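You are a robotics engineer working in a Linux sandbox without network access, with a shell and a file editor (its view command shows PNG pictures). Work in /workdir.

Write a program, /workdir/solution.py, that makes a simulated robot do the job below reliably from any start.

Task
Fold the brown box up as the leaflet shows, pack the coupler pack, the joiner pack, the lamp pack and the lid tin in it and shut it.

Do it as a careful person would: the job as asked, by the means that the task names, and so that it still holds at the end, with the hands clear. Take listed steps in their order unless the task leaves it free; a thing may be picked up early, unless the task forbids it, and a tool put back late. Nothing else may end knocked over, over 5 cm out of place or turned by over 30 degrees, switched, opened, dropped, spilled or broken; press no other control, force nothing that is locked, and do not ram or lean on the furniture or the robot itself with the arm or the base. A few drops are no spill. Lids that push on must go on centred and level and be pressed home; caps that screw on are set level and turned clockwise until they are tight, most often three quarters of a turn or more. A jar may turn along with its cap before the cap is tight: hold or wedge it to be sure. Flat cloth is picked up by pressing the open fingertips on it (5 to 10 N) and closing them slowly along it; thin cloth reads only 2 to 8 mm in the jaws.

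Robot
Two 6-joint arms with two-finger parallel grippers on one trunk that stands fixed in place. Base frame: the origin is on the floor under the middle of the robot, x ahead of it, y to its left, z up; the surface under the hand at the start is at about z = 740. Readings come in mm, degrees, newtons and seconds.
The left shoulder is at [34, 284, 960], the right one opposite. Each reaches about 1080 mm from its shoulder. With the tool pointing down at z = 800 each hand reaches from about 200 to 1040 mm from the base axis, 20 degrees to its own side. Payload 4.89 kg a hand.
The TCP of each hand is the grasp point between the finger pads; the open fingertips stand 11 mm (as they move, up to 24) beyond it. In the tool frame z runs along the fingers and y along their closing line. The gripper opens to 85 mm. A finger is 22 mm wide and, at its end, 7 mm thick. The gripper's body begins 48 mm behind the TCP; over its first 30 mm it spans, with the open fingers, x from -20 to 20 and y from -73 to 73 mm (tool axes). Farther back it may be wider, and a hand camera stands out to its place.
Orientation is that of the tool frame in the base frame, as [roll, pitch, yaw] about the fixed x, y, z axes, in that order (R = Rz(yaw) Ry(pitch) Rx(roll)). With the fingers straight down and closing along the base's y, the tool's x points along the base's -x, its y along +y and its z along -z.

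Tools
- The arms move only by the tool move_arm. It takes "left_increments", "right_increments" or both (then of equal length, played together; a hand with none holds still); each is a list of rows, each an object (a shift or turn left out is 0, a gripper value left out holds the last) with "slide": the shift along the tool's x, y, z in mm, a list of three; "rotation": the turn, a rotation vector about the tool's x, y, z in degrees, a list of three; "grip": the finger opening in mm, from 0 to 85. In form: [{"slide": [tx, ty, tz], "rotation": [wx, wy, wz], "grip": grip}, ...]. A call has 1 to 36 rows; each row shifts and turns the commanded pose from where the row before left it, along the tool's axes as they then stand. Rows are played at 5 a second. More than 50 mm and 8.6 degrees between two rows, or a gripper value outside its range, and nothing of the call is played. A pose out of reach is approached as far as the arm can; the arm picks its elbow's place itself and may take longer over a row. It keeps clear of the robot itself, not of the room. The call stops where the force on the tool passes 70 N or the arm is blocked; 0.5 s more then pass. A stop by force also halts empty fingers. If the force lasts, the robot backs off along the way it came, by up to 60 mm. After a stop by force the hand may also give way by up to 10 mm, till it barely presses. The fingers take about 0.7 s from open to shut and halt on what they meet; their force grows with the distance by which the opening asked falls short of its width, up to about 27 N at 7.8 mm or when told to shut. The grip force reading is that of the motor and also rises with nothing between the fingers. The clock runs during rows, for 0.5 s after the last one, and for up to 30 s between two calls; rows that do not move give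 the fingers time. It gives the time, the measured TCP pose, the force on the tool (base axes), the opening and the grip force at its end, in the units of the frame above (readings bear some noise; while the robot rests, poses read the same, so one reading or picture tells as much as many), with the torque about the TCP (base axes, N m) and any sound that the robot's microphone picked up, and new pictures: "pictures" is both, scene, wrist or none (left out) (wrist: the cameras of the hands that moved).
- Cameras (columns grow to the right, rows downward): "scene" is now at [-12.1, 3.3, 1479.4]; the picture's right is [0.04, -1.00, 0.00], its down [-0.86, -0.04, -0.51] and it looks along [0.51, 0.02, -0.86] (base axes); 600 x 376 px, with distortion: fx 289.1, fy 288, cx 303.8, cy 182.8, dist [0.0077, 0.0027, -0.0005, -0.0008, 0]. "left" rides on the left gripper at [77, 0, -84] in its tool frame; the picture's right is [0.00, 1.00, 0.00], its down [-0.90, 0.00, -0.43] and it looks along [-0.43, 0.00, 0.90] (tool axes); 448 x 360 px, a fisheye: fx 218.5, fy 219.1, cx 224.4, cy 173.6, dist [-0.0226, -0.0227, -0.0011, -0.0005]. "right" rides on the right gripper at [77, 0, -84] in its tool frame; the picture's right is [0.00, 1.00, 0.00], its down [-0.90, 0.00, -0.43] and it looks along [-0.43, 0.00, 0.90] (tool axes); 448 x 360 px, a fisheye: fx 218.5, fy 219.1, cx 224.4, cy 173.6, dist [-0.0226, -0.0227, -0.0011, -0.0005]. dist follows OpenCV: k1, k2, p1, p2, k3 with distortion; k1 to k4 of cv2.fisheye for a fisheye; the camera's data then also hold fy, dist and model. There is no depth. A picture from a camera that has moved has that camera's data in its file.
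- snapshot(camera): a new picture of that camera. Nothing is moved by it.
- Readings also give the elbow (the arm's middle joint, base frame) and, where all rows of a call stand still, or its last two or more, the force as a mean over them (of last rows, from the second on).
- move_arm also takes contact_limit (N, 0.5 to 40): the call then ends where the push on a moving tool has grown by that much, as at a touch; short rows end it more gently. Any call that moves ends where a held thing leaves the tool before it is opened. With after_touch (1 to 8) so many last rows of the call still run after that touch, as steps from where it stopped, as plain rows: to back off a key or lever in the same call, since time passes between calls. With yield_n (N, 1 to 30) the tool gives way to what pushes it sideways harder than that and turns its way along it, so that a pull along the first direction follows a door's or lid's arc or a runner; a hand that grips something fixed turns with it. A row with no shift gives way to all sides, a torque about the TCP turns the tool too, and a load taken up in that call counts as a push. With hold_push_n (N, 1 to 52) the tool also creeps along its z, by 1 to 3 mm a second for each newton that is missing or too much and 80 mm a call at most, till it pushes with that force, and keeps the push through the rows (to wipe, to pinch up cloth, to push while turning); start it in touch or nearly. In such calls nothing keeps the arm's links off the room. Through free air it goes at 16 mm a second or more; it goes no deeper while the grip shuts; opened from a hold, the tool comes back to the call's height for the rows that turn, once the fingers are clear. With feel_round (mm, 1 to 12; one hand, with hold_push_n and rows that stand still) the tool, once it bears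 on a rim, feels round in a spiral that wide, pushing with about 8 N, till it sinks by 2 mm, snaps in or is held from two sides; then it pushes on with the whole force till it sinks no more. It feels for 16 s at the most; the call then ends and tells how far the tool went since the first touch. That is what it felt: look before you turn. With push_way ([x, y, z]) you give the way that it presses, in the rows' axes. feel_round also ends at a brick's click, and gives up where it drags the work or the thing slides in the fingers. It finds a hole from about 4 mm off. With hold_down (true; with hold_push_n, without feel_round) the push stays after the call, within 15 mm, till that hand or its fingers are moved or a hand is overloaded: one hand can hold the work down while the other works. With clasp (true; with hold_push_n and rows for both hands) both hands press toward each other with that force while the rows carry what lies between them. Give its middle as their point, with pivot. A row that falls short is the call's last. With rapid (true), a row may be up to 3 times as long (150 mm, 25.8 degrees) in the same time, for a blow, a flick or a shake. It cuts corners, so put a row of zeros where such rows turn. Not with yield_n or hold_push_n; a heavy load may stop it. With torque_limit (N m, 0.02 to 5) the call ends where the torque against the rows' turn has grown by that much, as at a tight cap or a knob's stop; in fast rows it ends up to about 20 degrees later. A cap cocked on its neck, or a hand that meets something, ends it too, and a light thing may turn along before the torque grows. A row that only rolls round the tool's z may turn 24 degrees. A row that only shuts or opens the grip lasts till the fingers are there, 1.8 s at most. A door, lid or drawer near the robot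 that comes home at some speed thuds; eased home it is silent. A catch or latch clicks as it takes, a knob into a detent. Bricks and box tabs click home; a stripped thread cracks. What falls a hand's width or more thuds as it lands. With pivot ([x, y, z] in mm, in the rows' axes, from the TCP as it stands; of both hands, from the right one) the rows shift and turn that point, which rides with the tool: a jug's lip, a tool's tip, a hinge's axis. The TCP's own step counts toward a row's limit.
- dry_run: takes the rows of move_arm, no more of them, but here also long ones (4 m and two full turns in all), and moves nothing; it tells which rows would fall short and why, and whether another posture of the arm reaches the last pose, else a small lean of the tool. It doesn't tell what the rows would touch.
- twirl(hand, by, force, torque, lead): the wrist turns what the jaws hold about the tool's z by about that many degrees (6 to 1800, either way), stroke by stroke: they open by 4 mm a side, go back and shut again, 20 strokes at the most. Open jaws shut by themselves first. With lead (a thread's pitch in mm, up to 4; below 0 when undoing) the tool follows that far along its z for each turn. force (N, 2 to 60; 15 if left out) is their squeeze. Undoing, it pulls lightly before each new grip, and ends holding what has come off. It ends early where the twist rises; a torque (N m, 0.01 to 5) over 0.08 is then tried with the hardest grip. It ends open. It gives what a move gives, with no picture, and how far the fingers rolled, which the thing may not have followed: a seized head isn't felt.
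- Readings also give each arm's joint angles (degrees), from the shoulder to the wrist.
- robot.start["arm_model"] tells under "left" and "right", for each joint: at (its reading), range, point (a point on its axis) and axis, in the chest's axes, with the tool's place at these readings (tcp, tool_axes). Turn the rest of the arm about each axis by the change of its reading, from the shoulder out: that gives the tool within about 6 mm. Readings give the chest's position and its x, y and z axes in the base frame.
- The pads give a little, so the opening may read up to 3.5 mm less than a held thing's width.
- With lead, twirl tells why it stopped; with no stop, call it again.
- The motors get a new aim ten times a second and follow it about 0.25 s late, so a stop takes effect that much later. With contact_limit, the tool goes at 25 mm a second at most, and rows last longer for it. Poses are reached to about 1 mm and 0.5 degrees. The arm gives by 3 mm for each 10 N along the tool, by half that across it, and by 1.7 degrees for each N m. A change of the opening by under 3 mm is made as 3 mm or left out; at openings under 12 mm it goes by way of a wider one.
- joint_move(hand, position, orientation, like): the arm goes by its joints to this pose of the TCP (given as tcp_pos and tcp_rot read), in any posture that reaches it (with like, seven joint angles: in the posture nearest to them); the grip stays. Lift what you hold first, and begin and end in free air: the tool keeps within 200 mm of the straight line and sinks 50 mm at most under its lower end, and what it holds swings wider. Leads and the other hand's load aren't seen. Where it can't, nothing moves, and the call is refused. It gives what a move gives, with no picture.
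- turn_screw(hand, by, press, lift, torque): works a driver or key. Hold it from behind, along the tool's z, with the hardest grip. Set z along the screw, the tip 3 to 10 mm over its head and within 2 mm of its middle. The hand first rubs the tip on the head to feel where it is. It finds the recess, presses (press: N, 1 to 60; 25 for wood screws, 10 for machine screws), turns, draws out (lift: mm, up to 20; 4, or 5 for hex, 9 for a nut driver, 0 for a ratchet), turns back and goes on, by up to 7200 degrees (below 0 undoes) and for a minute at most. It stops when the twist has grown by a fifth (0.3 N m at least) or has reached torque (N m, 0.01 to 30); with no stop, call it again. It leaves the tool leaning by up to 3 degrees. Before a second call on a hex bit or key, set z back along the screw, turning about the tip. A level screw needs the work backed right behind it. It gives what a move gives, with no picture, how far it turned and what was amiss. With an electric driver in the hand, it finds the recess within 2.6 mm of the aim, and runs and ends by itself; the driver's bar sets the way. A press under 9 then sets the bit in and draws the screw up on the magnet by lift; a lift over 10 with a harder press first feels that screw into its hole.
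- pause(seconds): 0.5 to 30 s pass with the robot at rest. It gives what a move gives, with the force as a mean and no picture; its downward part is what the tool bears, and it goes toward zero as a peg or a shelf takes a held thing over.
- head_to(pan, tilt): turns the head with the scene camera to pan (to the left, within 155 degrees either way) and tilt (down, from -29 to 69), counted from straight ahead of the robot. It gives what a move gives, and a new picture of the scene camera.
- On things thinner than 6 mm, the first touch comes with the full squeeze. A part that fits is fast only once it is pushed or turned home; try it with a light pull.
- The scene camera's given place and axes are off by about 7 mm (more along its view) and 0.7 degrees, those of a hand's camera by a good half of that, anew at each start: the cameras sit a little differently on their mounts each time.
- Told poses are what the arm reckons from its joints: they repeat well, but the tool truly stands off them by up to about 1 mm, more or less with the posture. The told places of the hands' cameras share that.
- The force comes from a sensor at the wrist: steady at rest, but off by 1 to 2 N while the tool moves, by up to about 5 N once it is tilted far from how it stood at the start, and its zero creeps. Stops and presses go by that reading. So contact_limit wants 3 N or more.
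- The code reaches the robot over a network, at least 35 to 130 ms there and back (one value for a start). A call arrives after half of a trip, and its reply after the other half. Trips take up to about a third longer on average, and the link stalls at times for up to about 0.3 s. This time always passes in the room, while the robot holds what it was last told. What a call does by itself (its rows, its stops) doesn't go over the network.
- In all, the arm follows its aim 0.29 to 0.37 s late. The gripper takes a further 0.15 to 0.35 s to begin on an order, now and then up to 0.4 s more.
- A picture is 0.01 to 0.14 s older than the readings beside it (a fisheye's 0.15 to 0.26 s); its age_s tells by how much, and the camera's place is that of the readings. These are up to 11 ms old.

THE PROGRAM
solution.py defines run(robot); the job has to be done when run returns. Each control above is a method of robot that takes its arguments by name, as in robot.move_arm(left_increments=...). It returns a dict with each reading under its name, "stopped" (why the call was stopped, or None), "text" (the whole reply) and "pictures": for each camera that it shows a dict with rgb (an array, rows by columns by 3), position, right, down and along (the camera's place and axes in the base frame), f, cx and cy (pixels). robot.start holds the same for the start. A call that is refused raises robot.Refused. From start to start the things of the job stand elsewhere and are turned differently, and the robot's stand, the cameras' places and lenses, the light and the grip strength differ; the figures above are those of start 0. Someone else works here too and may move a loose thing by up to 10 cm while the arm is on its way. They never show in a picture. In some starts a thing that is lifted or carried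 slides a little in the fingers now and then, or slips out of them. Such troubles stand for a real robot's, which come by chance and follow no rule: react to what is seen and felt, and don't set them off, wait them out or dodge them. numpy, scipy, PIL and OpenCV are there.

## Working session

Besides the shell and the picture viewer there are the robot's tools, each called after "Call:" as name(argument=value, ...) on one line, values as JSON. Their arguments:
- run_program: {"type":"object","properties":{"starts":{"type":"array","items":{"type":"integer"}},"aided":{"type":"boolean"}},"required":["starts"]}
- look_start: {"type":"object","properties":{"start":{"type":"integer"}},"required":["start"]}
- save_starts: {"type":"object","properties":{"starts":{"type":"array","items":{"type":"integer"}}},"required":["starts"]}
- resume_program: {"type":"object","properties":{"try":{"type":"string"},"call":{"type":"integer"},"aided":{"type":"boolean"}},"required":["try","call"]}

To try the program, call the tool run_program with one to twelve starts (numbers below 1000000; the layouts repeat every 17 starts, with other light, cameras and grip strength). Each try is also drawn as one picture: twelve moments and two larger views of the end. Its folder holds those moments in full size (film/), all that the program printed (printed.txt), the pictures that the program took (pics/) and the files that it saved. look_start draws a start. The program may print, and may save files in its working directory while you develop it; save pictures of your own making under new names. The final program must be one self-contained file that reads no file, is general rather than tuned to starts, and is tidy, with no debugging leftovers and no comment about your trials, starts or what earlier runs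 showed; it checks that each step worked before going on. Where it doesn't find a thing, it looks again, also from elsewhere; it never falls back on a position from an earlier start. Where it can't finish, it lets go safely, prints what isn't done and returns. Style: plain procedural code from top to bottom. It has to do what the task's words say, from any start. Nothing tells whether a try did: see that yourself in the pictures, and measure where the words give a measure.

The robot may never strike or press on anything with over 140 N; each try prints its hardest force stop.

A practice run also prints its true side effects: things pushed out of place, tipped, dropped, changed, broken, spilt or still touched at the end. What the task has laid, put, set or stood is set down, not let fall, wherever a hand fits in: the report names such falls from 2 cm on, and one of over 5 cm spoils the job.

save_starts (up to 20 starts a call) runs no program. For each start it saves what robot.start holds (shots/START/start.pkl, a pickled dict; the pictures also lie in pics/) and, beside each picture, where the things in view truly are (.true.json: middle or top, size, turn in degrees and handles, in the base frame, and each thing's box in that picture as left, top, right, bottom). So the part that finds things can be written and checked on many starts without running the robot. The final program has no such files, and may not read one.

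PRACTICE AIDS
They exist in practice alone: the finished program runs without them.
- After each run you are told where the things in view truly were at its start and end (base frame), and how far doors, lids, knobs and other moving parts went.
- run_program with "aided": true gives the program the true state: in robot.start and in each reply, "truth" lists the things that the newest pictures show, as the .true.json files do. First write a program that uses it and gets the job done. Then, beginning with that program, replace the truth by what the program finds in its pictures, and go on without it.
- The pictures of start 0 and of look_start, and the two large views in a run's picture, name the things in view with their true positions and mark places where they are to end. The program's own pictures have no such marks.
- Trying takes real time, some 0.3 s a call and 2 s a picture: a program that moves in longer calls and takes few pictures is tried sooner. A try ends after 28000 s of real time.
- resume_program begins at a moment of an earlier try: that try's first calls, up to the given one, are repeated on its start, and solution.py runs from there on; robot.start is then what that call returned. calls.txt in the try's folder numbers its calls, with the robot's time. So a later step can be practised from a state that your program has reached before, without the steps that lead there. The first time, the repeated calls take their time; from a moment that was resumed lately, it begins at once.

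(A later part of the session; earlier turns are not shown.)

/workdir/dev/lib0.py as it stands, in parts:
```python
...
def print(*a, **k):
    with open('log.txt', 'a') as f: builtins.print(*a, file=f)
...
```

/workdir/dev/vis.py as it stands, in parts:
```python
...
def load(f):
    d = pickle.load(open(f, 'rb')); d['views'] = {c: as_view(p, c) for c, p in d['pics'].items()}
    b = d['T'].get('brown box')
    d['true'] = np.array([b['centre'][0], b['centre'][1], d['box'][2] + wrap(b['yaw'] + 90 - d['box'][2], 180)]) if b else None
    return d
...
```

```bash
cd /workdir && cat src/d_pack.py src/e_job.py src/z_dev.py; cat dev/vis.py; cat dev/last.sh dev/build.sh
```

```text
# ---------------------------------------------------------------- moving the things

def room_for_hand(points, place, camera, opening):
    """How far these points stay from an upright hand that comes straight down on a place."""
    x, y, z = ((points - place) @ rz(camera)).T
    back = np.interp(z, [35, 45, 75, 105], [11, 16, 20, 42])
    front = np.where(z > 75, 110, back)
    half = np.interp(z, [30, 42, 70], [opening / 2 + 7, opening / 2 + 12, 73])
    return np.hypot(np.maximum(np.maximum(x - front, -back - x), 0), np.maximum(np.abs(y) - half, 0)).min()


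def obstacles(name):
    """Points on all that stands up from the table near the box, except this thing."""
    points = np.concatenate([panel_points(S['angles'])] + [rim(n) for n in S['things'] if n != name])
    return points[points[:, 2] > 6]


def hand_for(name):
    """The hand on the thing's side, unless its wrist couldn't turn the camera away from the lid over the box."""
    hand = 'left' if S['things'][name][1] > S['box'][1] else 'right'
    return hand if wrist_room(hand, (0, 0, 0), tool(180)) > 22 else other(hand)


def best_grasp(hand, name):
    """The camera's side, the thing's span between the jaws and their opening; end to end, wherever there is room for that."""
    (place, heading), (length, breadth, _) = thing(name), THINGS[name]['size']
    points = obstacles(name)
    sides = [(heading + a, length if a % 180 else breadth) for a in range(0, 360, 90 if length > breadth else 15)]

    def merit(grasp):
        camera, span, opening = grasp
        room = room_for_hand(points, place, camera, opening)
        return (wrist_room(hand, place, tool(camera)) > 15, min(room, 3), span,
                min(room, 15) + (opening - span) - 10 * cosd(camera + S['box'][2]))

    return max([(camera, span, span + gap) for camera, span in sides for gap in (18, 9)], key=merit)


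def pick_up(hand, name):
    """Grip a thing where it lies. Returns its span between the jaws, or None if it isn't in them."""
    for _ in range(5):
        (place, heading), (camera, span, opening) = thing(name), best_grasp(hand, name)
        travel(hand, place + UP * 62, tool(camera), opening, 40)
        if not sight_thing(look(hand), name, S['things'][name], 150):
            search_for(name)
            park(other(hand))
        elif np.linalg.norm(thing(name)[0][:2] - tip(hand)[:2]) < 8 and abs(wrap(thing(name)[1] - heading, 180)) < 12:
            break
    else:
        return None
    compare(name)
    place, R = thing(name)[0], tool(camera + wrap(thing(name)[1] - heading, 180))
    move(hand, [(place + UP * 62, R, opening)])
    stopped = move(hand, [(place + UP * 6, R, opening)], 5, contact_limit=5)
    say('down', hand)
    if not stopped or tip(hand)[2] < 10:
        move(hand, [(place + UP * 5.5, R, span)])
        S['carried'] = name
        grip(hand, span - 9)
        say(f'gripped {span}', hand)
        if abs(width(hand) - span + 1) < 4:
            return span
        S['carried'] = None
        move(hand, [(place + UP * 6, R, opening)])
    rise(hand, 62)
    return None


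def carry(hand, span, path):
    """Take the held thing along a path of (fingertip place, orientation). Returns whether it is still held."""
    for place, R in path:
        for _ in range(2):
            stopped = move(hand, [(place, R, span - 9)], 20)
            if abs(width(hand) - span) > 6:
                say('lost', hand)
                return False
            if not stopped:
                break
    return True


def set_down(hand, span):
    """Lower the held thing till it bears, and let go. Returns whether it was set down flat."""
    place, R = aimed(hand)
    for _ in range(3):
        move(hand, [((place[0], place[1], -2), R, span - 9)], 4, contact_limit=4)
        if tip(hand)[2] < 22 or abs(width(hand) - span) > 6:
            break
    say('set down', hand)
    held, place = abs(width(hand) - span) <= 6, tip(hand)
    move(hand, [(place, R, span + 6)])
    move(hand, [((place[0], place[1], 64), R, span + 6)], 12)
    S['carried'] = None
    return held and place[2] < 22


def free_place(name):
    """The nearest place on bare table that is well away from the flat blank and from the other things."""
    grid = plane(S['things'][name], 420, 6.0)
    votes = 0
    for view in S['survey']:
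        masks = colours(view)
        bare = masks['brown'] - masks['white'] - masks['red'] - masks['green'] - masks['blue']
        votes = votes + np.nan_to_num(sample(bare, project(view, grid)))
    distance = np.linalg.norm(grid[..., :2] - S['things'][name][:2], axis=2)
    bare = ndimage.distance_transform_edt(np.pad((votes > 0) | (distance < 45), 1))[1:-1, 1:-1] * 6 > 44
    bare &= np.abs(np.linalg.norm(grid[..., :2], axis=2) - 600) < 330
    taken = np.concatenate([panel_points({})] + [rim(n) for n in S['things'] if n != name])
    places = to_box(grid[bare])
    room = KDTree(taken[:, :2]).query(places[:, :2])[0]
    places, room = (a[(np.abs(places[:, 1]) > 140) | (np.abs(places[:, 0] - 48) > 205)] for a in (places, room))
    if not len(places):
        raise RuntimeError(f'there is no free place for the {name}')
    return places[np.argmin(np.linalg.norm(places - thing(name)[0], axis=1) + 12 * np.maximum(75 - room, 0))]


def put_aside(hand, name, span):
    """Carry the held thing to a free place, as low as what lies between allows, and set it down."""
    start, R = aimed(hand)
    goal = free_place(name)
    log('    aside', name, start, goal)
    points = obstacles(name)
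    beside = KDTree(np.linspace(start, goal, 40)[:, :2]).query(points[:, :2])[0] < 55
    height = max([19, *points[beside, 2]]) + 18
    if carry(hand, span, [((p[0], p[1], height), R) for p in (start, goal)]):
        set_down(hand, span)
        S['things'][name][:2] = to_base(goal)[:2]
    else:
        lost_hold(hand, name)


def lost_hold(hand, name):
    """The thing has slipped out of the jaws: it will be looked for under where they are."""
    S['carried'] = None
    S['things'][name][:2] = to_base(tip(hand))[:2]
    place, R = aimed(hand)
    move(hand, [((place[0], place[1], max(place[2], 64)), R, S['opening'][hand])], 15)


def clear_away(name):
    """Move a thing that lies where the fingers have to work."""
    hand = hand_for(name)
    park(other(hand))
    span = pick_up(hand, name)
    if span:
        put_aside(hand, name, span)
    park(hand)


# ---------------------------------------------------------------- packing

def way_to_box(start, held, slot):
    """A low path from where a thing was picked up to over its place in the box, keeping the hand clear of the lid."""
    (u, v, _), low = start, [start[:2]]
    if u > 60:
        wide = np.sign(v) * max(abs(v), 212)
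        low += [(u, wide), (20, wide)]
    gate = np.clip(low[-1], [-115, -150], [60, 150])
    return [((*p, LOW), held) for p in low + [gate]] + [((*gate, OVER_WALL), held), ((*slot, OVER_WALL), tool(180))]


def pack(name):
    """Put a thing in its place in the box. Returns whether it was then seen to lie there."""
    hand, slot = hand_for(name), np.array(THINGS[name]['slot'], float)
    park(other(hand))
    span = pick_up(hand, name)
    if not span:
        return False
    if span < THINGS[name]['size'][0]:
        put_aside(hand, name, span)
        return False
    path = way_to_box(*aimed(hand), slot)
    for _ in range(4):
        if not carry(hand, span, path):
            lost_hold(hand, name)
            return False
        moved = find_box()
        sighting = spot_thing(S['views'][HANDS.index(hand)], name, to_base(tip(hand)), 35, OVER_WALL - 6)
        off = to_box([*sighting[1][:2], 0])[:2] - slot if sighting else tip(hand)[:2] - slot
        say(f'over slot, off {off} {bool(sighting)}', hand)
        path = [((*(tip(hand)[:2] - off), OVER_WALL), tool(180))]
        if moved < 8:
            break
    if not carry(hand, span, path):
        lost_hold(hand, name)
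        return False
    flat = set_down(hand, span)
    S['things'][name][:2] = to_base([*slot, 0])[:2]
    seen = sight_thing(look(hand), name, S['things'][name], 55)
    compare(name)
    return flat and seen and np.linalg.norm(thing(name)[0][:2] - slot) < 10


def lying_in_box():
    """The things that are seen from above to lie in the box, clear of where the flap and the wings will go."""
    hand = S['hand'][-S['mirror']]
    park(*HANDS)
    find_box()
    travel(hand, (77, 0, 175), tool(180), 85, 40)
    views = look(hand)
    seen = [name for name in THINGS if sight_thing(views, name, S['origin'], 100)]
    for name in THINGS:
        compare(name)
    return {name for name in seen if (np.abs(rim(name)[:, :2] - [5, 0]) < [53, 86]).all()}


def pack_all():
    for _ in range(3):
        for name in THINGS:
            for _ in range(6):
                if name not in S['packed'] and pack(name):
                    S['packed'].add(name)
        S['packed'] = lying_in_box()
        if len(S['packed']) == len(THINGS):
            return True
    return False


# ---------------------------------------------------------------- the job

def choose_hands():
    """Each hand works on the side of the box nearer to it; the mirror says on which side the one that faces the front isn't."""
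    left_side = 1 if cosd(S['box'][2]) > 0 else -1
    S['hand'] = {left_side: 'left', -left_side: 'right'}
    S['mirror'] = left_side if sind(S['box'][2] - 6) > 0 else -left_side
    return True


def steps():
    return [
        ('find the box and the things', lambda: survey() or choose_hands()),
        ('fold the first side up', lambda: fold_side(-S['mirror'])),
        ('fold the second side up', lambda: fold_side(S['mirror'])),
        ('fold the first two ears in', lambda: fold_ears(S['mirror'])),
        ('fold the other two ears in', lambda: fold_ears(-S['mirror'])),
        ('fold the front wall up', crease_front),
        ('roll the inner wall over and click its tabs home', roll_front),
        ('fold the flap up', fold_flap),
        ('fold the first wing up', lambda: fold_wing(S['mirror'])),
        ('fold the second wing up', lambda: fold_wing(-S['mirror'])),
        ('raise the back wall', raise_back_wall),
        ('pack the things', pack_all),
        ('shut the lid', shut_lid),
    ]


def let_go():
    """Set down what is held and take both hands away."""
    for hand in HANDS:
        if S['carried'] and 10 < S['opening'][hand] < width(hand) - 3:
            set_down(hand, width(hand))
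        rise(hand, S['clear'])


def run(robot):
    S.update(robot=robot, clicks=0, aim={}, clear=SAFE, margin=6, angles={}, things={}, packed=set(), carried=None)
    set_box((450, 0, 0))
    note(robot.start)
    S['opening'] = {hand: min(85.0, width(hand)) for hand in HANDS}
    for hand in HANDS:
        aim_from_reading(hand)
    todo = steps()
    todo = dev_start(todo)
    failures = 0
    while todo and failures < 3:
        say(f'=== {todo[0][0]}')
        try:
            done = todo[0][1]()
        except (RuntimeError, robot.Refused) as trouble:
            print(f'Trouble while trying to {todo[0][0]}: {trouble}')
            log('TROUBLE', trouble)
            done = False
        if done:
            todo, failures = todo[1:], 0
        else:
            failures += 1
            dbg('FAILED', 'left right scene')
            let_go()
    if todo:
        print('Not done:', '; '.join(what for what, _ in todo))
        log('NOT DONE', todo[0][0])
    else:
        print('The box is folded, packed and shut.')
    dbg('end', 'left right scene')


# ---------------------------------------------------------------- DEV
import pickle
np.set_printoptions(precision=1, suppress=True, linewidth=200)
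def log(*a):
    with open('log.txt', 'a') as f: print(*a, file=f)
def say(msg, *hs):
    r = S['reply']
    log(f"[{r['time_s']:.0f}] {msg}", *[f"| {h[0]} {tip(h)} F{force(h)} w{width(h):.0f}" for h in hs], ('STOP ' + r['stopped'][:110]) if r.get('stopped') and hs else '')
def log_stop(rows):
    if 'changed by' not in S['reply']['stopped']: say('!!', *rows)
def log_short(reply):
    ls = [l[:200] for l in reply['text'].splitlines() if 'short' in l or 'reach' in l]
    if ls: log('   ~~', ls)
SHORT = lambda n: ''.join(w[0] for w in n[10:].split()).upper() if n[10:] not in ('lid', 'lid flap') else n[10:].split()[-1]
def snap(cams):
    T = {}; pics = {}
    for c in cams:
        r = S['robot'].snapshot(camera=c); pics[c] = r['pictures'][c]
        for t in r.get('truth', []): T[t['name']] = t
    S['T'] = T
    return T, pics
def look(*cameras):
    wait(0.5)
    old = S.get('T', {}); T, pics = snap(cameras)
    if cameras == ('scene',): S['T'] = {**old, **T}
    S['n'] = S.get('n', 0) + 1
    pickle.dump({'pics': pics, 'T': T, 'box': S['box'], 'angles': dict(S['angles']), 'mount': dict(S.get('mount', {})), 'things': dict(S['things']), 't': S['reply']['time_s']}, open(f"d{S['n']:03d}.pkl", 'wb'))
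    return [as_view(pics[c], c) for c in cameras]
def creases(T):
    return ' '.join(f"{SHORT(n)}={t['now']:.0f}" for n, t in sorted(T.items()) if 'now' in t and 'box' in n and abs(t['now']) > 1.5)
def box_error(T):
    b = T.get('brown box')
    return np.append(-to_box(b['centre'])[:2], wrap(S['box'][2] - b['yaw'] - 90, 180)) if b and 'centre' in b else None
def compare(name, share=None, old=None):
    T = S.get('T', {})
    if name == 'box':
        e = box_error(T); c = creases(T)
        log(f"    find d{S['n']} {share:.2f} moved {S['box'] - old} err {e}", 'BAD' if e is not None and np.abs(e * [1, 1, 2]).max() > 2.6 else '', c if c != S.get('c') and 'folds' in S.get('last', 'folds') else ''); S['c'] = c
    elif name in S['things']:
        t = T.get(name); p, h = thing(name)
        log(f"    {name} d{S['n']} {p[:2]} {wrap(h, 180):.0f}", *((f"err {p[:2] - to_box(t['centre'])[:2]} {wrap(S['things'][name][2] - t['yaw'], 180) * (name != 'lid tin'):.0f} z{t['centre'][2] - 740:.0f}",) if t and 'centre' in t else ()))
def dbg(msg, cams='scene'):
    if 'truth' not in S['robot'].start and msg not in ('end', 'FAILED'): return
    T, _ = snap(cams.split())
    log('    ', msg, creases(T), box_error(T))
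def dev_start(todo):
    return todo
import pickle, glob, sys, time
exec(open('/workdir/src/a_base.py').read()); exec(open('/workdir/src/b_see.py').read()); exec(open('/workdir/src/b_things.py').read())
np.set_printoptions(precision=2, suppress=True, linewidth=200)
def reset():
    S['mount'] = {c: np.zeros(6) for c in ('left', 'right', 'scene')}; set_box((480, 0, 0))
def load(f):
    d = pickle.load(open(f, 'rb')); d['views'] = {c: as_view(p, c) for c, p in d['pics'].items()}
    b = d['T'].get('brown box')
    d['true'] = np.array([b['centre'][0], b['centre'][1], d['box'][2] + wrap(b['yaw'] + 90 - d['box'][2], 180)]) if b else None
    return d
def overlay(view, box, angles, zoom=2):
    im = cv2.resize(view['rgb'], None, fx=zoom, fy=zoom, interpolation=cv2.INTER_CUBIC)
    bad = cv2.resize(np.isnan(card_image(view)).astype(np.uint8), None, fx=zoom, fy=zoom, interpolation=cv2.INTER_NEAREST) > 0
    im[bad] = im[bad] // 2 + np.uint8([0, 0, 60])
    pieces, _ = silhouette(view, box, angles)
    for p in project(view, placed(pieces[:, 2], box)):
        if abs(p).max() < 2000: cv2.circle(im, tuple(np.int32(((p + .5) * zoom - .5) * 16)), 20, (255, 0, 0), -1, cv2.LINE_AA, 4)
    e = match_edges(view, box, angles, 2)
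    px = project(view, placed(e['points'], box)); px = px + e['normal'] * (e['goal'] - (px * e['normal']).sum(1))[:, None]
    for p in px: cv2.circle(im, tuple(np.int32(((p + .5) * zoom - .5) * 16)), 20, (0, 255, 0), -1, cv2.LINE_AA, 4)
    return im
def survey_of(run):
    reset(); ds = [load(f) for f in sorted(glob.glob(f'/workdir/runs/{run}/d*_cal.pkl'))]
    st = load(f'/workdir/runs/{run}/d01_start.pkl')
    box = search_box([st['views']['scene']], {}, (520, 0), 300, range(0, 360, 4)); set_box(box); b0 = box
    views = [v for d in ds for v in d['views'].values()]
    box = search_box(views, {}, box, 30, box[2] + np.arange(-6, 7, 2)); b1 = box
    for _ in range(2): box, q = fit_box(views, box, {}, True)
    set_box(box); t = st['true']
    print(run, 'scene', b0 - t, 'coarse', b1 - t, 'fit', box - t, round(q, 2), S['mount']['left'], S['mount']['right'])
    return views, box
#!/bin/bash
d=$(ls -d /workdir/runs/* | tail -${1:-1}); for x in $d; do echo $x; cat $(find $x -name log.txt); tail -5 $x/printed.txt; done; date
#!/bin/bash
cd /workdir/src; cat "$@" > ../solution.py; python3 -m py_compile ../solution.py && python3 -m pyflakes ../solution.py 2>/dev/null
```

```bash
cd /workdir && ls runs | tail -8; for s in 18 21 29; do echo "== $s"; grep -n -A12 -m3 '~~\|TROUBLE' runs/052_start$s/log.txt | grep -v '^[0-9]*-.*\((-6\|(-5\)' | cut -c1-330 | head -40; done
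```

```text
050_start0
051_start0
052_start17
052_start18
052_start21
052_start24
052_start29
052_start33
== 18
126:   ~~ ["right hand out of reach, approached as far as the arm can: row 6 (row 6: the arm would meet the robot's body; short by 6.0 mm and 0.0 degrees)"]
127-[593] back up | r [ 80.    0.2 216.3] F[-0.3  1.3 -1.9] w36 
128-[598] !! | l [  0.4 -11.3  46.6] F[-0.2 -0.2 -0.4] w20 STOP stopped in row 3 (left hand): the held thing left the tool; the commanded pose is now the measured one
129-    rival 0.64 0.64 [-0.6 -0.4 -0.2]
130-    find d39 0.64 moved [-0.6 -0.4 -0.3] err [-0.1 -0.2 -0.3]  LBE=89 LLW=95 LS=89 lid=-2 flap=73 RBE=87 RS=89 WT=80
131-    folds back lid [30 38 51 49 39 31 30 25 23 33 32 16 22 17 16 16 15 10 -3]
132-    find d40 0.76 moved [-0.1 -0.  -0.2] err [ 0.1 -0.3 -0.5]  
133-    folds back lid [30 42 55 53 43 34 38 30 31 36 36 25 25 23 22 17 15 10 -5]
134-     FAILED LBE=89 LLW=95 LS=89 lid=-2 flap=73 RBE=87 RS=89 WT=80 [ 0.1 -0.3 -0.5]
135-[612] === raise the back wall 
136-    find d41 0.79 moved [-0.  -0.2  0.2] err [ 0.2 -0.1 -0.3]  BW=14 FW=89 IW=99 LBE=89 LLW=95 LS=89 lid=-2 RBE=87 RS=89 WT=80
137-[623] hold | l [-0.  -8.7  6.1] F[ 6.7 -4.6 33.5] w21 
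138-    rival 0.56 0.56 [ 0.7 -0.7  0. ]
--
143:   ~~ ["right hand out of reach, approached as far as the arm can: row 6 (row 6: the arm would meet the robot's body; short by 6.0 mm and 0.0 degrees)"]
144-[663] back up | r [ 80.2   0.1 216.5] F[-0.4  1.5 -1.5] w36 
145-[668] !! | l [  0.7 -10.9  46.7] F[-0.6 -0.5  0. ] w20 STOP stopped in row 3 (left hand): the held thing left the tool; the commanded pose is now the measured one
146-    rival 0.65 0.66 [-1.6 -0.9  0.1]
147-    find d45 0.65 moved [-1.6 -0.9  0.1] err [-0.1 -0.4 -0.1]  LBE=89 LLW=95 LS=89 lid=-2 flap=72 RBE=87 RS=89 WT=80
148-    folds back lid [31 43 47 56 41 32 35 33 26 33 34 23 24 19 20 16 16 11 -3]
149-    find d46 0.78 moved [0.5 0.1 0.2] err [-0.6 -0.3  0. ]  
150-    folds back lid [29 35 41 53 37 28 27 25 25 29 30 19 23 18 17 16 16 13 -2]
151-     FAILED LBE=89 LLW=95 LS=89 lid=-2 flap=72 RBE=87 RS=89 WT=80 [-0.6 -0.3  0. ]
152-[682] === raise the back wall 
153-    find d47 0.79 moved [-0.5 -0.6 -0.3] err [ 0.2 -0.  -0.2]  BW=16 FW=89 IW=99 LBE=89 LLW=95 LS=89 lid=-2 RBE=87 RS=89 WT=80
154-[692] hold | l [-0.1 -9.   5.7] F[ 3.  -4.1 33.6] w21 
155-    rival 0.62 0.62 [ 0.4 -1.1  0.3]
--
158:   ~~ ["right hand out of reach, approached as far as the arm can: row 6 (row 6: the arm would meet the robot's body; short by 13.0 mm and 0.0 degrees)"]
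159-   ~~ ["right hand out of reach, approached as far as the arm can: row 1 (row 1: the arm would meet the robot's body; short by 17.0 mm and 0.0 degrees)"]
160-[710] back up | r [235.2  -0.2 105.3] F[-0.6  1.1 -1.7] w36 
161-[716] !! | l [ -0.3 -11.5  46.5] F[-0.5 -0.4 -0.2] w20 STOP stopped in row 3 (left hand): the held thing left the tool; the commanded pose is now the measured one
162-    rival 0.65 0.65 [-1.4 -0.2 -0.1]
163-    find d51 0.65 moved [-1.4 -0.2 -0.1] err [ 0.3  0.2 -0.1]  LBE=89 LLW=95 LS=89 lid=-2 flap=69 RBE=87 RS=89 WT=80
164-    folds back lid [30 44 45 58 47 32 36 31 30 37 35 19 25 21 20 15 12  8 -7]
165-    find d52 0.78 moved [0.4 0.1 0. ] err [-0.1  0.3 -0. ]  
166-    folds back lid [32 41 45 58 39 29 34 31 27 33 32 22 25 20 19 16 17 11 -3]
167-     FAILED LBE=89 LLW=95 LS=89 lid=-2 flap=69 RBE=87 RS=89 WT=80 [-0.1  0.3 -0. ]
168-NOT DONE raise the back wall
169-     end LBE=89 LLW=95 LS=89 lid=-2 flap=69 RBE=87 RS=89 WT=80 [-0.1  0.3 -0. ]
== 21
107:   ~~ ['right hand out of reach, approached as far as the arm can: row 14 (row 14: joint 3 at its end (1 is at the shoulder); short by 9.0 mm and 2.0 degrees)']
108-    find d37 0.68 moved [ 0.1  0.3 -0.2] err [ 0.8 -0.6  0.1]  IW=98 LBE=89 LLW=94 LS=89 flap=80 RBE=89 RS=89
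109:   ~~ ['right hand out of reach, approached as far as the arm can: row 1 (row 1: joint 3 at its end (1 is at the shoulder); short by 9.0 mm and 1.0 degrees)']
110:   ~~ ['right hand out of reach, approached as far as the arm can: row 1 (row 1: joint 3 at its end (1 is at the shoulder); short by 9.0 mm and 1.0 degrees)']
111-   ~~ ['right hand out of reach, approached as far as the arm can: row 1 (row 1: joint 3 at its end (1 is at the shoulder); short by 8.0 mm and 1.0 degrees)']
112-TROUBLE the right hand could not reach its place
113-     FAILED IW=98 LBE=89 LLW=94 LS=89 flap=80 RBE=89 RS=89 [ 0.8 -0.6  0.1]
114-[548] !! | l [160.   35.4  42.7] F[1.1 0.  0.1] w20 STOP stopped in row 3 (left hand): the held thing left the tool; the commanded pose is now the measured one
115-[552] === fold the second wing up 
116-    find d38 0.80 moved [0.5 0.2 0.1] err [-0.1 -0.7  0.1]  LBE=89 LLW=94 LS=89 flap=80 RBE=89 RS=89 WT=81
117-[563] hold | l [160.5  34.7   5.3] F[-1.8  7.3 30.6] w20 
118-   ~~ ['right hand out of reach, approached as far as the arm can: row 14 (row 14: joint 3 at its end (1 is at the shoulder); short by 9.0 mm and 2.0 degrees)']
119-    rival 0.64 0.64 [ 0.4 -0.2 -0.1]
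120-    find d40 0.64 moved [ 0.4 -0.2 -0.1] err [ 0.  -1.2  0.1]  IW=98 LBE=89 LLW=94 LS=89 flap=80 RBE=89 RS=89
121-   ~~ ['right hand out of reach, approached as far as the arm can: row 1 (row 1: joint 3 at its end (1 is at the shoulder); short by 10.0 mm and 1.0 degrees)']
122-   ~~ ['right hand out of reach, approached as far as the arm can: row 1 (row 1: joint 3 at its end (1 is at the shoulder); short by 9.0 mm and 1.0 degrees)']
== 29
29:   ~~ ['left hand out of reach, approached as far as the arm can: row 16 (row 16: the arm would meet the other arm; short by 6.0 mm and 2.0 degrees)']
30-[187] ear | l [-63.8  57.3  11.6] F[-0.8  0.3  0.6] w0 
31:   ~~ ['left hand out of reach, approached as far as the arm can: row 1 (row 1: the arm would meet the other arm; short by 12.0 mm and 3.0 degrees)']
32:   ~~ ['left hand out of reach, approached as far as the arm can: row 3 (row 3: the arm would meet the other arm; short by 15.0 mm and 0.0 degrees)']
33-[201] ear | l [29.8 65.2 12.6] F[ 1.4 -0.  -0.4] w0 
34-    find d16 0.78 moved [ 1.2 -0.1 -0.1] err [ 0.4 -1.3  0.1]  LBE=88 LFE=56 LS=80 RS=80
35-    folds ('side', 1) [51 36 29]
36-    folds ('ear', 1, -1) [51 49 51]
37-    folds ('ear', 1, 1) [51 50 50]
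38-[214] === fold the other two ears in 
39-[216] !! | r [ -1.3 -44.3  52.8] F[0.1 0.4 0.5] w20 STOP stopped in row 3 (right hand): the held thing left the tool; the commanded pose is now the measured one
40-    find d17 0.82 moved [-1.  -0.9  0. ] err [-0.9 -1.1  0.1]  
41-[230] hold | l [-0.7 45.7  5.3] F[ 0.2  7.1 26. ] w21 
42-    find d18 0.79 moved [ 0.1 -1.2 -0.1] err [-1.6 -0.4  0. ]  
43-[246] ear | r [-29.2 -66.   11.9] F[0.1 0.6 0.6] w0 
44-[259] ear | r [ 29.9 -65.9  12.1] F[1.3 0.7 0.4] w0 
```

```bash
cd /workdir && grep -v '(-6\|(-5\|grip [0-9]\|!!\|folds' runs/052_start29/log.txt | cut -c1-230 | awk '!s[$0]++' | head -130
```

```text
[0] === find the box and the things 
survey 0.74 [623.3 -50.3  56.8] [ 2.1 -0.8 -5.1 -0.1 -0.1 -0.5] [-0.5 -3.5 -3.8  0.1 -0.3  0. ]
    coupler pack d7 [180.1 181.3] 71 err [-0.9 -1.1] -0 z9
    lid tin d7 [  16.  -221.5] -57 err [ 1.3 -0.8] 0 z9
    joiner pack d7 [ 26.  209.7] -62 err [-1.   0.3] 0 z9
    lamp pack d7 [ 152.  -231.9] -47 err [ 1.5 -4.6] 0 z9
[37] === fold the first side up 
    find d8 0.73 moved [-0.9  0.4  0. ] err [-1.1 -0.1  0.8]  
[57] hold | l [-0.  44.4  5.4] F[-0.1  7.5 26.1] w21 
    find d9 0.66 moved [ 0.  -0.  -0.2] err [-1.1 -0.1  0.5]  
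[71] catch, edge off -0.1 | r [  -0.9 -147.4    0.7] F[ -0.5 -13.2   0.7] w50 
[74] lifted | r [  -0.6 -106.9   46.3] F[-0.7 -4.2  5.8] w50 
[97] overfolded | r [ -1.  -80.2  25.4] F[ 0.6 -4.7  2.9] w50 
    find d10 0.81 moved [-0.2 -0.1  0.4] err [-1.3 -0.   0.9]  RS=80
[105] === fold the second side up 
    find d11 0.83 moved [ 1.7  0.2 -0.1] err [-0.2 -1.4  0.8]  
[119] hold | r [  0.2 -45.5   5.2] F[-4.7  4.8 25.9] w21 
    find d12 0.78 moved [-0.1  1.   0.3] err [ 0.5 -0.7  1.1]  
[133] catch, edge off 0.1 | l [ -0.  147.6   0.3] F[ 1.8 10.7  6.6] w50 
[136] lifted | l [ -0.1 108.1  43. ] F[-0.   4.3  0.7] w50 
[159] overfolded | l [-0.4 79.1 26.1] F[-0.2  2.9  3.7] w50 
    find d13 0.80 moved [ 2.2 -0.6  0.1] err [ 0.9 -0.7  0.1]  LS=80 RS=80
[166] === fold the first two ears in 
    find d14 0.85 moved [-0.1 -0.6 -0.1] err [ 0.4 -1.   0. ]  
[175] hold | r [  0.6 -44.8   5.2] F[-4.4  4.8 26.5] w21 
    find d15 0.78 moved [0.1 0.9 0.2] err [ 1.2 -0.5  0.2]  
   ~~ ['left hand out of reach, approached as far as the arm can: row 16 (row 16: the arm would meet the other arm; short by 6.0 mm and 2.0 degrees)']
[187] ear | l [-63.8  57.3  11.6] F[-0.8  0.3  0.6] w0 
   ~~ ['left hand out of reach, approached as far as the arm can: row 1 (row 1: the arm would meet the other arm; short by 12.0 mm and 3.0 degrees)']
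   ~~ ['left hand out of reach, approached as far as the arm can: row 3 (row 3: the arm would meet the other arm; short by 15.0 mm and 0.0 degrees)']
[201] ear | l [29.8 65.2 12.6] F[ 1.4 -0.  -0.4] w0 
    find d16 0.78 moved [ 1.2 -0.1 -0.1] err [ 0.4 -1.3  0.1]  LBE=88 LFE=56 LS=80 RS=80
[214] === fold the other two ears in 
    find d17 0.82 moved [-1.  -0.9  0. ] err [-0.9 -1.1  0.1]  
[230] hold | l [-0.7 45.7  5.3] F[ 0.2  7.1 26. ] w21 
    find d18 0.79 moved [ 0.1 -1.2 -0.1] err [-1.6 -0.4  0. ]  
[246] ear | r [-29.2 -66.   11.9] F[0.1 0.6 0.6] w0 
[259] ear | r [ 29.9 -65.9  12.1] F[1.3 0.7 0.4] w0 
    find d19 0.78 moved [0.9 0.1 0.1] err [-1.6 -0.3  0.1]  LBE=88 LFE=56 LS=80 RBE=88 RFE=89 RS=81
[275] === fold the front wall up 
    find d20 0.79 moved [ 0.1 -0.4 -0. ] err [-1.9 -0.5  0.1]  
[287] hold | l [20.4 11.4  6.5] F[-1.5  8.9 37.8] w20 
    rival 0.65 0.65 [ 0.5 -0.5  0.1]
    find d22 0.65 moved [ 0.5 -0.5  0.1] err [-2.  -1.3  0.3]  
[301] catch, edge off -0.0 | r [-163.     0.4    0.4] F[-10.6  -0.3   4.8] w36 
[304] lifted | r [-129.7   -0.3   35.9] F[-3.5 -0.3  3.3] w36 
[318] overfolded | r [-92.4  -0.7  16.7] F[ 1.1 -0.8  4.8] w36 
     inner IW=85 LBE=87 LFE=56 LS=78 RBE=88 RFE=89 RS=81 WT=2 [-2.6 -0.4  0.3]
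[328] catch, edge off -1.0 | r [-120.3   -0.2    0.4] F[-7.7 -0.3  3.7] w36 
[332] lifted | r [-77.   -0.   50.6] F[-3.1 -0.1  3.4] w36 
    rival 0.55 0.57 [-1.9 -2.9  0. ]
    find d24 0.55 moved [-2.  -2.9 -0.1] err [-6.6  0.5  0.2] BAD FW=37 IW=76 LBE=87 LFE=62 LS=69 RBE=88 RFE=89 RS=81 WT=2
[339] === roll the inner wall over and click its tabs home 
    rival 0.59 0.59 [-2.5 -1.9 -0.6]
    find d26 0.59 moved [-2.5 -1.9 -0.6] err [-9.5  1.5 -0.5] BAD FW=37 IW=76 LBE=87 LFE=61 LS=69 RBE=88 RFE=89 RS=81 WT=2
[352] hold | l [19.8 11.6  6.6] F[-2.6  9.6 38.7] w21 
    rival 0.39 0.35 [-5.8 -5.3  4.9]
    find d28 0.39 moved [-0.1 -0.4 -0.2] err [-9.9  1.3 -0.6] BAD 
[362] straddle | r [-70.9 -14.5  33.3] F[0.3 0.5 1. ] w75 
[365] scooped | r [-39.5 -15.1  59.2] F[-3.3 -0.3  1.3] w62 
    rival 0.63 0.64 [10.   5.9  1.3]
    find d30 0.63 moved [9.2 4.  1.5] err [-2.1 -3.2  0.9] BAD FW=38 IW=82 LBE=87 LFE=71 LS=77 RFE=89
     FAILED FW=38 IW=82 LBE=87 LFE=71 LS=77 RFE=89 [-2.1 -3.2  0.9]
[392] === roll the inner wall over and click its tabs home 
    rival 0.52 0.5 [-4.9 -4.3 -0.3]
    find d32 0.52 moved [-0.5  2.1 -0.5] err [-0.6 -1.7  0.3]  FW=38 IW=82 LBE=87 LFE=71 LS=77 RBE=88 RFE=89 RS=81
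[405] hold | l [20.3 10.8  6.2] F[-1.2  8.2 38. ] w20 
    rival 0.53 0.39 [-14.1 -12.3   5.2]
    find d34 0.53 moved [-2.1 -2.6 -0. ] err [-4.4 -0.5  0.3] BAD FW=38 IW=82 LBE=87 LFE=70 LS=77 RBE=88 RFE=89 RS=81
[418] straddle | r [-70.6 -14.6  32.3] F[1.4 0.6 0.8] w74 
[421] scooped | r [-39.7 -15.4  58.4] F[-3.4 -0.1  0.4] w62 
[445] press clicks 0 | l [-56.6  65.   54.3] F[-1.   7.7 40.6] w0 | r [-55.3 -16.6  24.3] F[ 2.7 -2.5 -0.7] w9 
    find d35 0.85 moved [1.6 0.4 0.5] err [ 0.7 -0.3 -0.2]  FW=89 IW=99 LBE=87 LFE=90 LS=89 RFE=90 WT=80
[463] === fold the flap up 
    find d36 0.83 moved [ 1.  -0.1  0.1] err [ 1.1 -1.2 -0.1]  LBE=87 LS=89 RBE=88 RS=89 WT=80
[473] hold | r [119.9  -0.8   6.9] F[-5.6  5.4 36.4] w21 
    rival 0.56 0.56 [ 1.2 -1.4  0.2]
    find d38 0.56 moved [ 1.2 -1.4  0.2] err [-0.8 -2.7  0.1] BAD IW=99 LBE=87 LS=89 RBE=88 RS=89 WT=80
[492] catch, edge off 0.7 | l [260.3  -0.2   0.5] F[15.2  0.2  0.8] w36 
[496] lifted | l [226.5   0.   38. ] F[4.3 0.4 5.1] w37 
[513] overfolded | l [205.3  -0.5  22.1] F[7.2 0.9 3.3] w36 
    find d39 0.82 moved [1.  1.9 0. ] err [ 1.4 -2.5  0.1]  IW=99 LBE=87 LS=89 flap=79 RBE=88 RS=89 WT=80
[523] === fold the first wing up 
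    find d40 0.78 moved [-1.  -1.3 -0.1] err [ 0.6 -1.8  0.1]  LBE=87 LS=89 flap=79 RBE=88 RS=89 WT=80
[536] hold | r [160.5 -34.6   5.1] F[-5.5  4.8 29.9] w21 
    rival 0.62 0.62 [-0.4 -0.5 -0.1]
    find d42 0.62 moved [-0.4 -0.5 -0.1] err [-0.1 -1.7 -0. ]  IW=99 LBE=87 LS=89 flap=79 RBE=88 RS=89 WT=80
    coupler pack d43 [184.3 189.3] 70 err [ 0.9 -0.1] 0 z9
[557] down | l [183.2 189.5   6. ] F[1.  1.4 0.1] w80 
[560] gripped 62 | l [183.3 189.7   5.1] F[ 0.4  1.1 -0.2] w62 
    aside coupler pack [184.3 189.3   3.7] [177.9 199.5   0. ]
[565] set down | l [177.1 199.8   3.4] F[0.8 1.1 1. ] w62 STOP stopped in row 10 (left hand): the force on the tool changed by as much as was asked; the commanded pose now l
    find d44 0.78 moved [0.8 0.4 0.1] err [-0.6 -1.9  0.1]  LBE=87 LS=89 flap=79 RBE=88 RS=89 WT=80
[584] hold | r [162.3 -35.7   4.6] F[-1.   3.1 29.2] w21 
    rival 0.6 0.6 [-0.9 -0.9 -0. ]
    find d46 0.60 moved [-0.9 -0.9 -0. ] err [-1. -1.  0.]  IW=99 LBE=87 LS=89 flap=79 RBE=88 RS=89
[599] catch, edge off 0.7 | l [171.8 134.9   0.5] F[ 0.6 13.   5.4] w14 
[603] lifted | l [171.6 103.1  34.3] F[1.4 4.3 0.9] w14 
[614] overfolded | l [171.6  72.4   9.6] F[-0.1  2.3  3.4] w14 
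    find d47 0.76 moved [ 2.1  1.6 -0.3] err [ 1.  -1.1 -0.3]  IW=99 LBE=87 LLW=95 LS=89 flap=79 RBE=88 RS=89
[621] === fold the second wing up 
    find d48 0.82 moved [-0.  -0.4  0. ] err [ 0.6 -1.3 -0.3]  LBE=87 LLW=95 LS=89 flap=79 RBE=88 RS=89 WT=80
[637] hold | l [160.   34.4   5.3] F[-0.1  8.  29.1] w20 
    find d49 0.70 moved [ 0.7  0.3 -0.1] err [ 1.2 -1.8 -0.4]  IW=99 LBE=87 LLW=95 LS=89 flap=79 RBE=88 RS=89
[652] catch, edge off -1.3 | r [ 171.5 -132.9    0.2] F[  3.4 -10.5   2. ] w14 
[656] lifted | r [ 171.4 -100.7   34.8] F[ 1.6 -3.7  2.1] w14 
[667] overfolded | r [171.4 -71.    9.8] F[1.3 0.1 3.9] w14 
    find d50 0.77 moved [-0.9 -0.2 -0.2] err [ 0.6 -1.1 -0.6]  IW=99 LBE=87 LLW=95 LS=89 flap=79 RBE=88 RLW=94 RS=89
[675] === raise the back wall 
    find d51 0.84 moved [-0.1  0.4  0.4] err [ 0.9 -0.8 -0.2]  FW=89 IW=99 LBE=87 LS=89 RBE=88 RLW=94 RS=89 WT=80
[691] hold | r [  0.4 -10.    5.4] F[-4.   4.1 33.4] w20 
    find d52 0.80 moved [ 0.  -0.6 -0. ] err [ 0.3 -1.2 -0.2]  FW=89 IW=99 LBE=87 LS=89 flap=79 RBE=88 RS=89 WT=80
[707] catch, edge off -0.3 | l [224.6   0.5   0.4] F[7.7 0.6 2.6] w36 
[710] lifted | l [140.5   0.4 135.5] F[ 2.5  1.5 -1.2] w36 
     back lifted BW=13 FW=89 IW=99 LBE=87 LS=89 lid=5 flap=79 RBE=88 RS=89 WT=80 [-0.2 -0.3 -0.2]
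[727] back up | l [ 71.3   0.  138.2] F[ 2.   0.9 -0.5] w36 
    find d53 0.80 moved [1.3 0.3 0.7] err [ 0.2 -0.4  0.5]  BW=41 FW=89 IW=99 LBE=88 LLW=95 LS=89 lid=7 flap=79 RS=89 WT=80
    find d54 0.78 moved [-0.  -0.6  0.4] err [-0.3 -0.7  0.9]  
[745] === pack the things 
    coupler pack d55 [179.1 199.2] 70 err [ 0.8 -0.1] 1 z9
[756] down | l [178.5 199.4   6.9] F[0.8 1.6 0. ] w82 
[760] gripped 62 | l [178.1 199.5   5.9] F[0.7 1.  0.8] w62 
    find d56 0.80 moved [-1.6  1.4 -0.7] err [0.  1.4 0.2]  BW=41 FW=89 IW=99 LBE=88 LLW=95 LS=89 lid=7 flap=79 RBE=88 WT=80
[770] over slot, off [ 1.5 -1.3] True | l [26.3 33.4 65.9] F[ 0.5  0.9 -1.4] w62 
[775] set down | l [25.1 34.2  8.9] F[1.3 1.4 0.7] w62 STOP stopped in row 17 (left hand): the force on the tool changed by as much as was asked; the commanded pose now l
    coupler pack d57 [28.  34.4] 89 err [ 2.2 -0.3] 1 z12
    lid tin d58 [   6.9 -210.5] -58 err [ 1.3 -0.8] 0 z9
[794] down | r [   7.3 -210.7    5.6] F[ 2.1 -0.5  1. ] w63 
[797] gripped 45 | r [   7.2 -210.6    5.3] F[ 1.9 -0.5  0.9] w45 
    find d59 0.75 moved [ 1.4 -0.7 -0.3] err [ 0.2 -0.2 -0.2]  BW=41 FW=89 IW=99 LBE=88 lid=7 flap=79 RBE=88 RFE=90 RLW=94 RS=89 WT=80
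```

```bash
cd /workdir && python3 - <<'E'
import pickle,glob,numpy as np
f=sorted(glob.glob('shots/*/start.pkl'))[0]; d=pickle.load(open(f,'rb'))
print(f, [k for k in d])
import json
print(json.dumps(d['arm_model'],default=str)[:3000])
E
ls shots
```

```text
shots/0/start.pkl ['stopped', 'text', 'time_s', 'left_tcp_pos', 'left_tcp_rot', 'left_contact_force', 'left_moment', 'left_width', 'left_gripper_force', 'left_joint angles', 'left_elbow', 'right_tcp_pos', 'right_tcp_rot', 'right_contact_force', 'right_moment', 'right_width', 'right_gripper_force', 'right_joint angles', 'right_elbow', 'chest position', 'chest axes', 'head pan, tilt', 'pictures', 'arm_model']
{"left": {"at": [10.85, 3.1, 0.0, 102.82, 105.92, 89.99, 10.87], "range": [[-170.0, 170.0], [-95.0, 112.0], [0.0, 0.0], [2.0, 164.0], [-66.0, 273.0], [-170.0, 170.0], [-175.0, 175.0]], "point": [[60.0, 420.0, 0.0], [34.0, 284.5, 0.0], [34.0, 284.5, 0.0], [81.3, 408.8, 424.4], [451.5, 337.8, 316.8], [427.6, 213.1, 316.8], [525.8, 194.2, 216.8]], "axis": [[0.0, 0.0, -1.0], [0.1883, 0.9821, 0.0], [0.0, 0.0, 0.0], [0.1883, 0.9821, 0.0], [-0.1883, -0.9821, 0.0], [0.9821, -0.1883, -0.0002], [0.0002, 0.0001, 1.0]], "slides": [false, false, false, false, false, false, false], "tcp": [525.7, 194.2, 74.7], "tool_axes": [[-1.0, -0.0002, 0.0002], [-0.0002, 1.0, -0.0001], [-0.0002, -0.0001, -1.0]]}, "right": {"at": [-10.53, -7.46, 0.0, 111.26, 103.83, 90.0, -10.54], "range": [[-170.0, 170.0], [-95.0, 112.0], [0.0, 0.0], [2.0, 164.0], [-66.0, 273.0], [-170.0, 170.0], [-175.0, 175.0]], "point": [[60.0, -420.0, 0.0], [85.2, -284.3, 0.0], [85.2, -284.3, 0.0], [7.0, -403.0, 421.4], [381.3, -472.6, 327.9], [404.5, -347.7, 327.9], [502.9, -366.0, 228.0]], "axis": [[0.0, 0.0, 1.0], [0.1827, 0.9832, 0.0], [0.0, 0.0, 0.0], [0.1827, 0.9832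, 0.0], [-0.1827, -0.9832, 0.0], [-0.9832, 0.1827, -0.0006], [0.0006, -0.0001, -1.0]], "slides": [false, false, false, false, false, false, false], "tcp": [503.0, -366.0, 85.9], "tool_axes": [[-1.0, -0.0003, -0.0006], [-0.0003, 1.0, -0.0001], [0.0006, -0.0001, -1.0]]}}
0
1
10
11
12
13
14
15
16
2
3
4
5
6
7
8
9
```

```bash
cd /workdir && grep -v '(-6\|(-5\|grip [0-9]' runs/052_start24/log.txt | cut -c1-200 | sed -n 18,62p; cat runs/052_start24/printed.txt | tail -20; ls runs/052_start24 | head -80 | tr '\n' ' '
```

```text
    find d11 0.84 moved [ 0.6  0.4 -0.2] err [-0.9  0.5  0. ]  
[112] hold | l [ 0.9 44.   4.9] F[-1.2  0.  23.4] w22 
    find d12 0.72 moved [ 0.5 -0.6  0.4] err [-0.4 -0.2  0.4]  
[123] catch, edge off 0.2 | r [   0.3 -147.7    0.8] F[ -1.1 -11.2   6.1] w50 
[127] lifted | r [   0.3 -108.3   45.9] F[-1.8 -3.6  6.4] w50 
[149] overfolded | r [  0.4 -80.3  25.4] F[ 0.2 -4.7  2.1] w50 
    find d13 0.89 moved [ 0.3  0.6 -0.5] err [-0.1  0.4 -0.1]  LS=80 RS=81
    folds ('side', -1) [57 47 28]
[156] === fold the first two ears in 
[158] !! | l [-1.2 45.8 52.2] F[-0.1 -0.8  0.3] w20 STOP stopped in row 3 (left hand): the held thing left the tool; the commanded pose is now the measured one
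    find d14 0.91 moved [-0.3  0.3  0.1] err [-0.4  0.7 -0. ]  
[165] hold | l [ 0.9 44.8  5.2] F[-2.4  0.5 25.2] w21 
    find d15 0.83 moved [ 0.4 -0.8  0.1] err [-0.1 -0.2  0.1]  
   ~~ ["right hand out of reach, approached as far as the arm can: row 7 (row 7: the arm would meet the robot's body; short by 3.0 mm and 2.0 degrees)"]
[176] ear | r [-93.5 -99.3  12.6] F[-0.7  0.2  0.1] w0 
[190] ear | r [ 31.9 -67.1  12.8] F[ 5.2 -5.2  1.3] w0 
    rival 0.05 0.71 [-25.6  38.8  -1.9]
    find d17 0.71 moved [-25.6  38.8  -1.9] err [-0.7  1.6 -0.9]  LS=80 RBE=14 RFE=54 RS=81
    folds ('side', -1) [26 24  6]
    folds ('ear', -1, -1) [26 25 25]
    folds ('ear', -1, 1) [26 26 26]
[205] === fold the other two ears in 
[208] !! | l [23.7  7.  53.3] F[ 0.4 -2.4  0.8] w20 STOP stopped in row 3 (left hand): the held thing left the tool; the commanded pose is now the measured one
    find d18 0.76 moved [-1.1 -0.5  0.2] err [-1.8  1.2 -0.7]  
[220] hold | r [  0.6 -45.1   5.7] F[-3.8 -1.7 26.2] w21 
    find d19 0.79 moved [-0.2 -0.1  0.3] err [-2.   1.1 -0.4]  
[225] !! | r [  0.2 -44.8  56.1] F[-0.5  0.6 -0.3] w10 STOP stopped in row 3 (right hand): the held thing left the tool; the commanded pose is now the measured one
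    coupler pack d20 [ 27.9 200.4] -46 err [-0.3  0.7] 0 z9
[238] down | l [ 27.7 200.4   4.8] F[ 0.3 -1.1 -0.4] w78 
[241] gripped 62 | l [ 27.5 200.4   5.4] F[ 0.6 -0.7 -0.7] w62 
    aside coupler pack [ 27.9 200.4   3.7] [ 46.  212.2   0. ]
[246] set down | l [ 46.1 212.    5.9] F[ 0.3 -0.6 -0.4] w62 STOP stopped in row 10 (left hand): the force on the tool changed by as much as was asked; the commanded pose now l
    find d21 0.77 moved [ 0.5  0.3 -0.3] err [-1.5  1.4 -0.6]  
[264] hold | r [  0.7 -45.7   5.6] F[-2.6 -1.1 25.8] w21 
    find d22 0.78 moved [-0.6 -0.4  0.3] err [-2.1  1.  -0.4]  
[278] ear | l [-29.3  65.4  11.9] F[ 0.1 -0.9 -0.3] w0 
[291] ear | l [29.6 65.1 11.8] F[ 1.  -2.  -0.7] w0 
    find d23 0.76 moved [0.3 0.1 0.1] err [-1.8  0.1 -0.3]  LBE=88 LFE=87 LS=81 RBE=14 RFE=54 RS=81
    folds ('side', 1) [39 27 15]
    folds ('ear', 1, -1) [39 39 39]
    folds ('ear', 1, 1) [39 38 38]
[304] === fold the front wall up 
    find d24 0.71 moved [ 0.   0.  -0.2] err [-1.8  0.2 -0.4]  
[315] hold | r [ 20.4 -11.4   6.7] F[-8.9  1.8 37.9] w22 
    rival 0.54 0.55 [ 0.2 -0.5  0.3]
Not done: raise the back wall; pack the things; shut the lid
calls.txt d001.pkl d002.pkl d003.pkl d004.pkl d005.pkl d006.pkl d007.pkl d008.pkl d009.pkl d010.pkl d011.pkl d012.pkl d013.pkl d014.pkl d015.pkl d016.pkl d017.pkl d018.pkl d019.pkl d020.pkl d021.pkl d022.pkl d023.pkl d024.pkl d025.pkl d026.pkl d027.pkl d028.pkl d029.pkl d030.pkl d031.pkl d032.pkl d033.pkl d034.pkl d035.pkl d036.pkl d037.pkl d038.pkl d039.pkl d040.pkl d041.pkl d042.pkl d043.pkl d044.pkl d045.pkl d046.pkl d047.pkl d048.pkl d049.pkl d050.pkl d051.pkl d052.pkl d053.pkl d054.pkl d055.pkl d056.pkl d057.pkl d058.pkl d059.pkl d060.pkl d061.pkl d062.pkl d063.pkl d064.pkl d065.pkl film film.png log.txt pics printed.txt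 solution.py 
```

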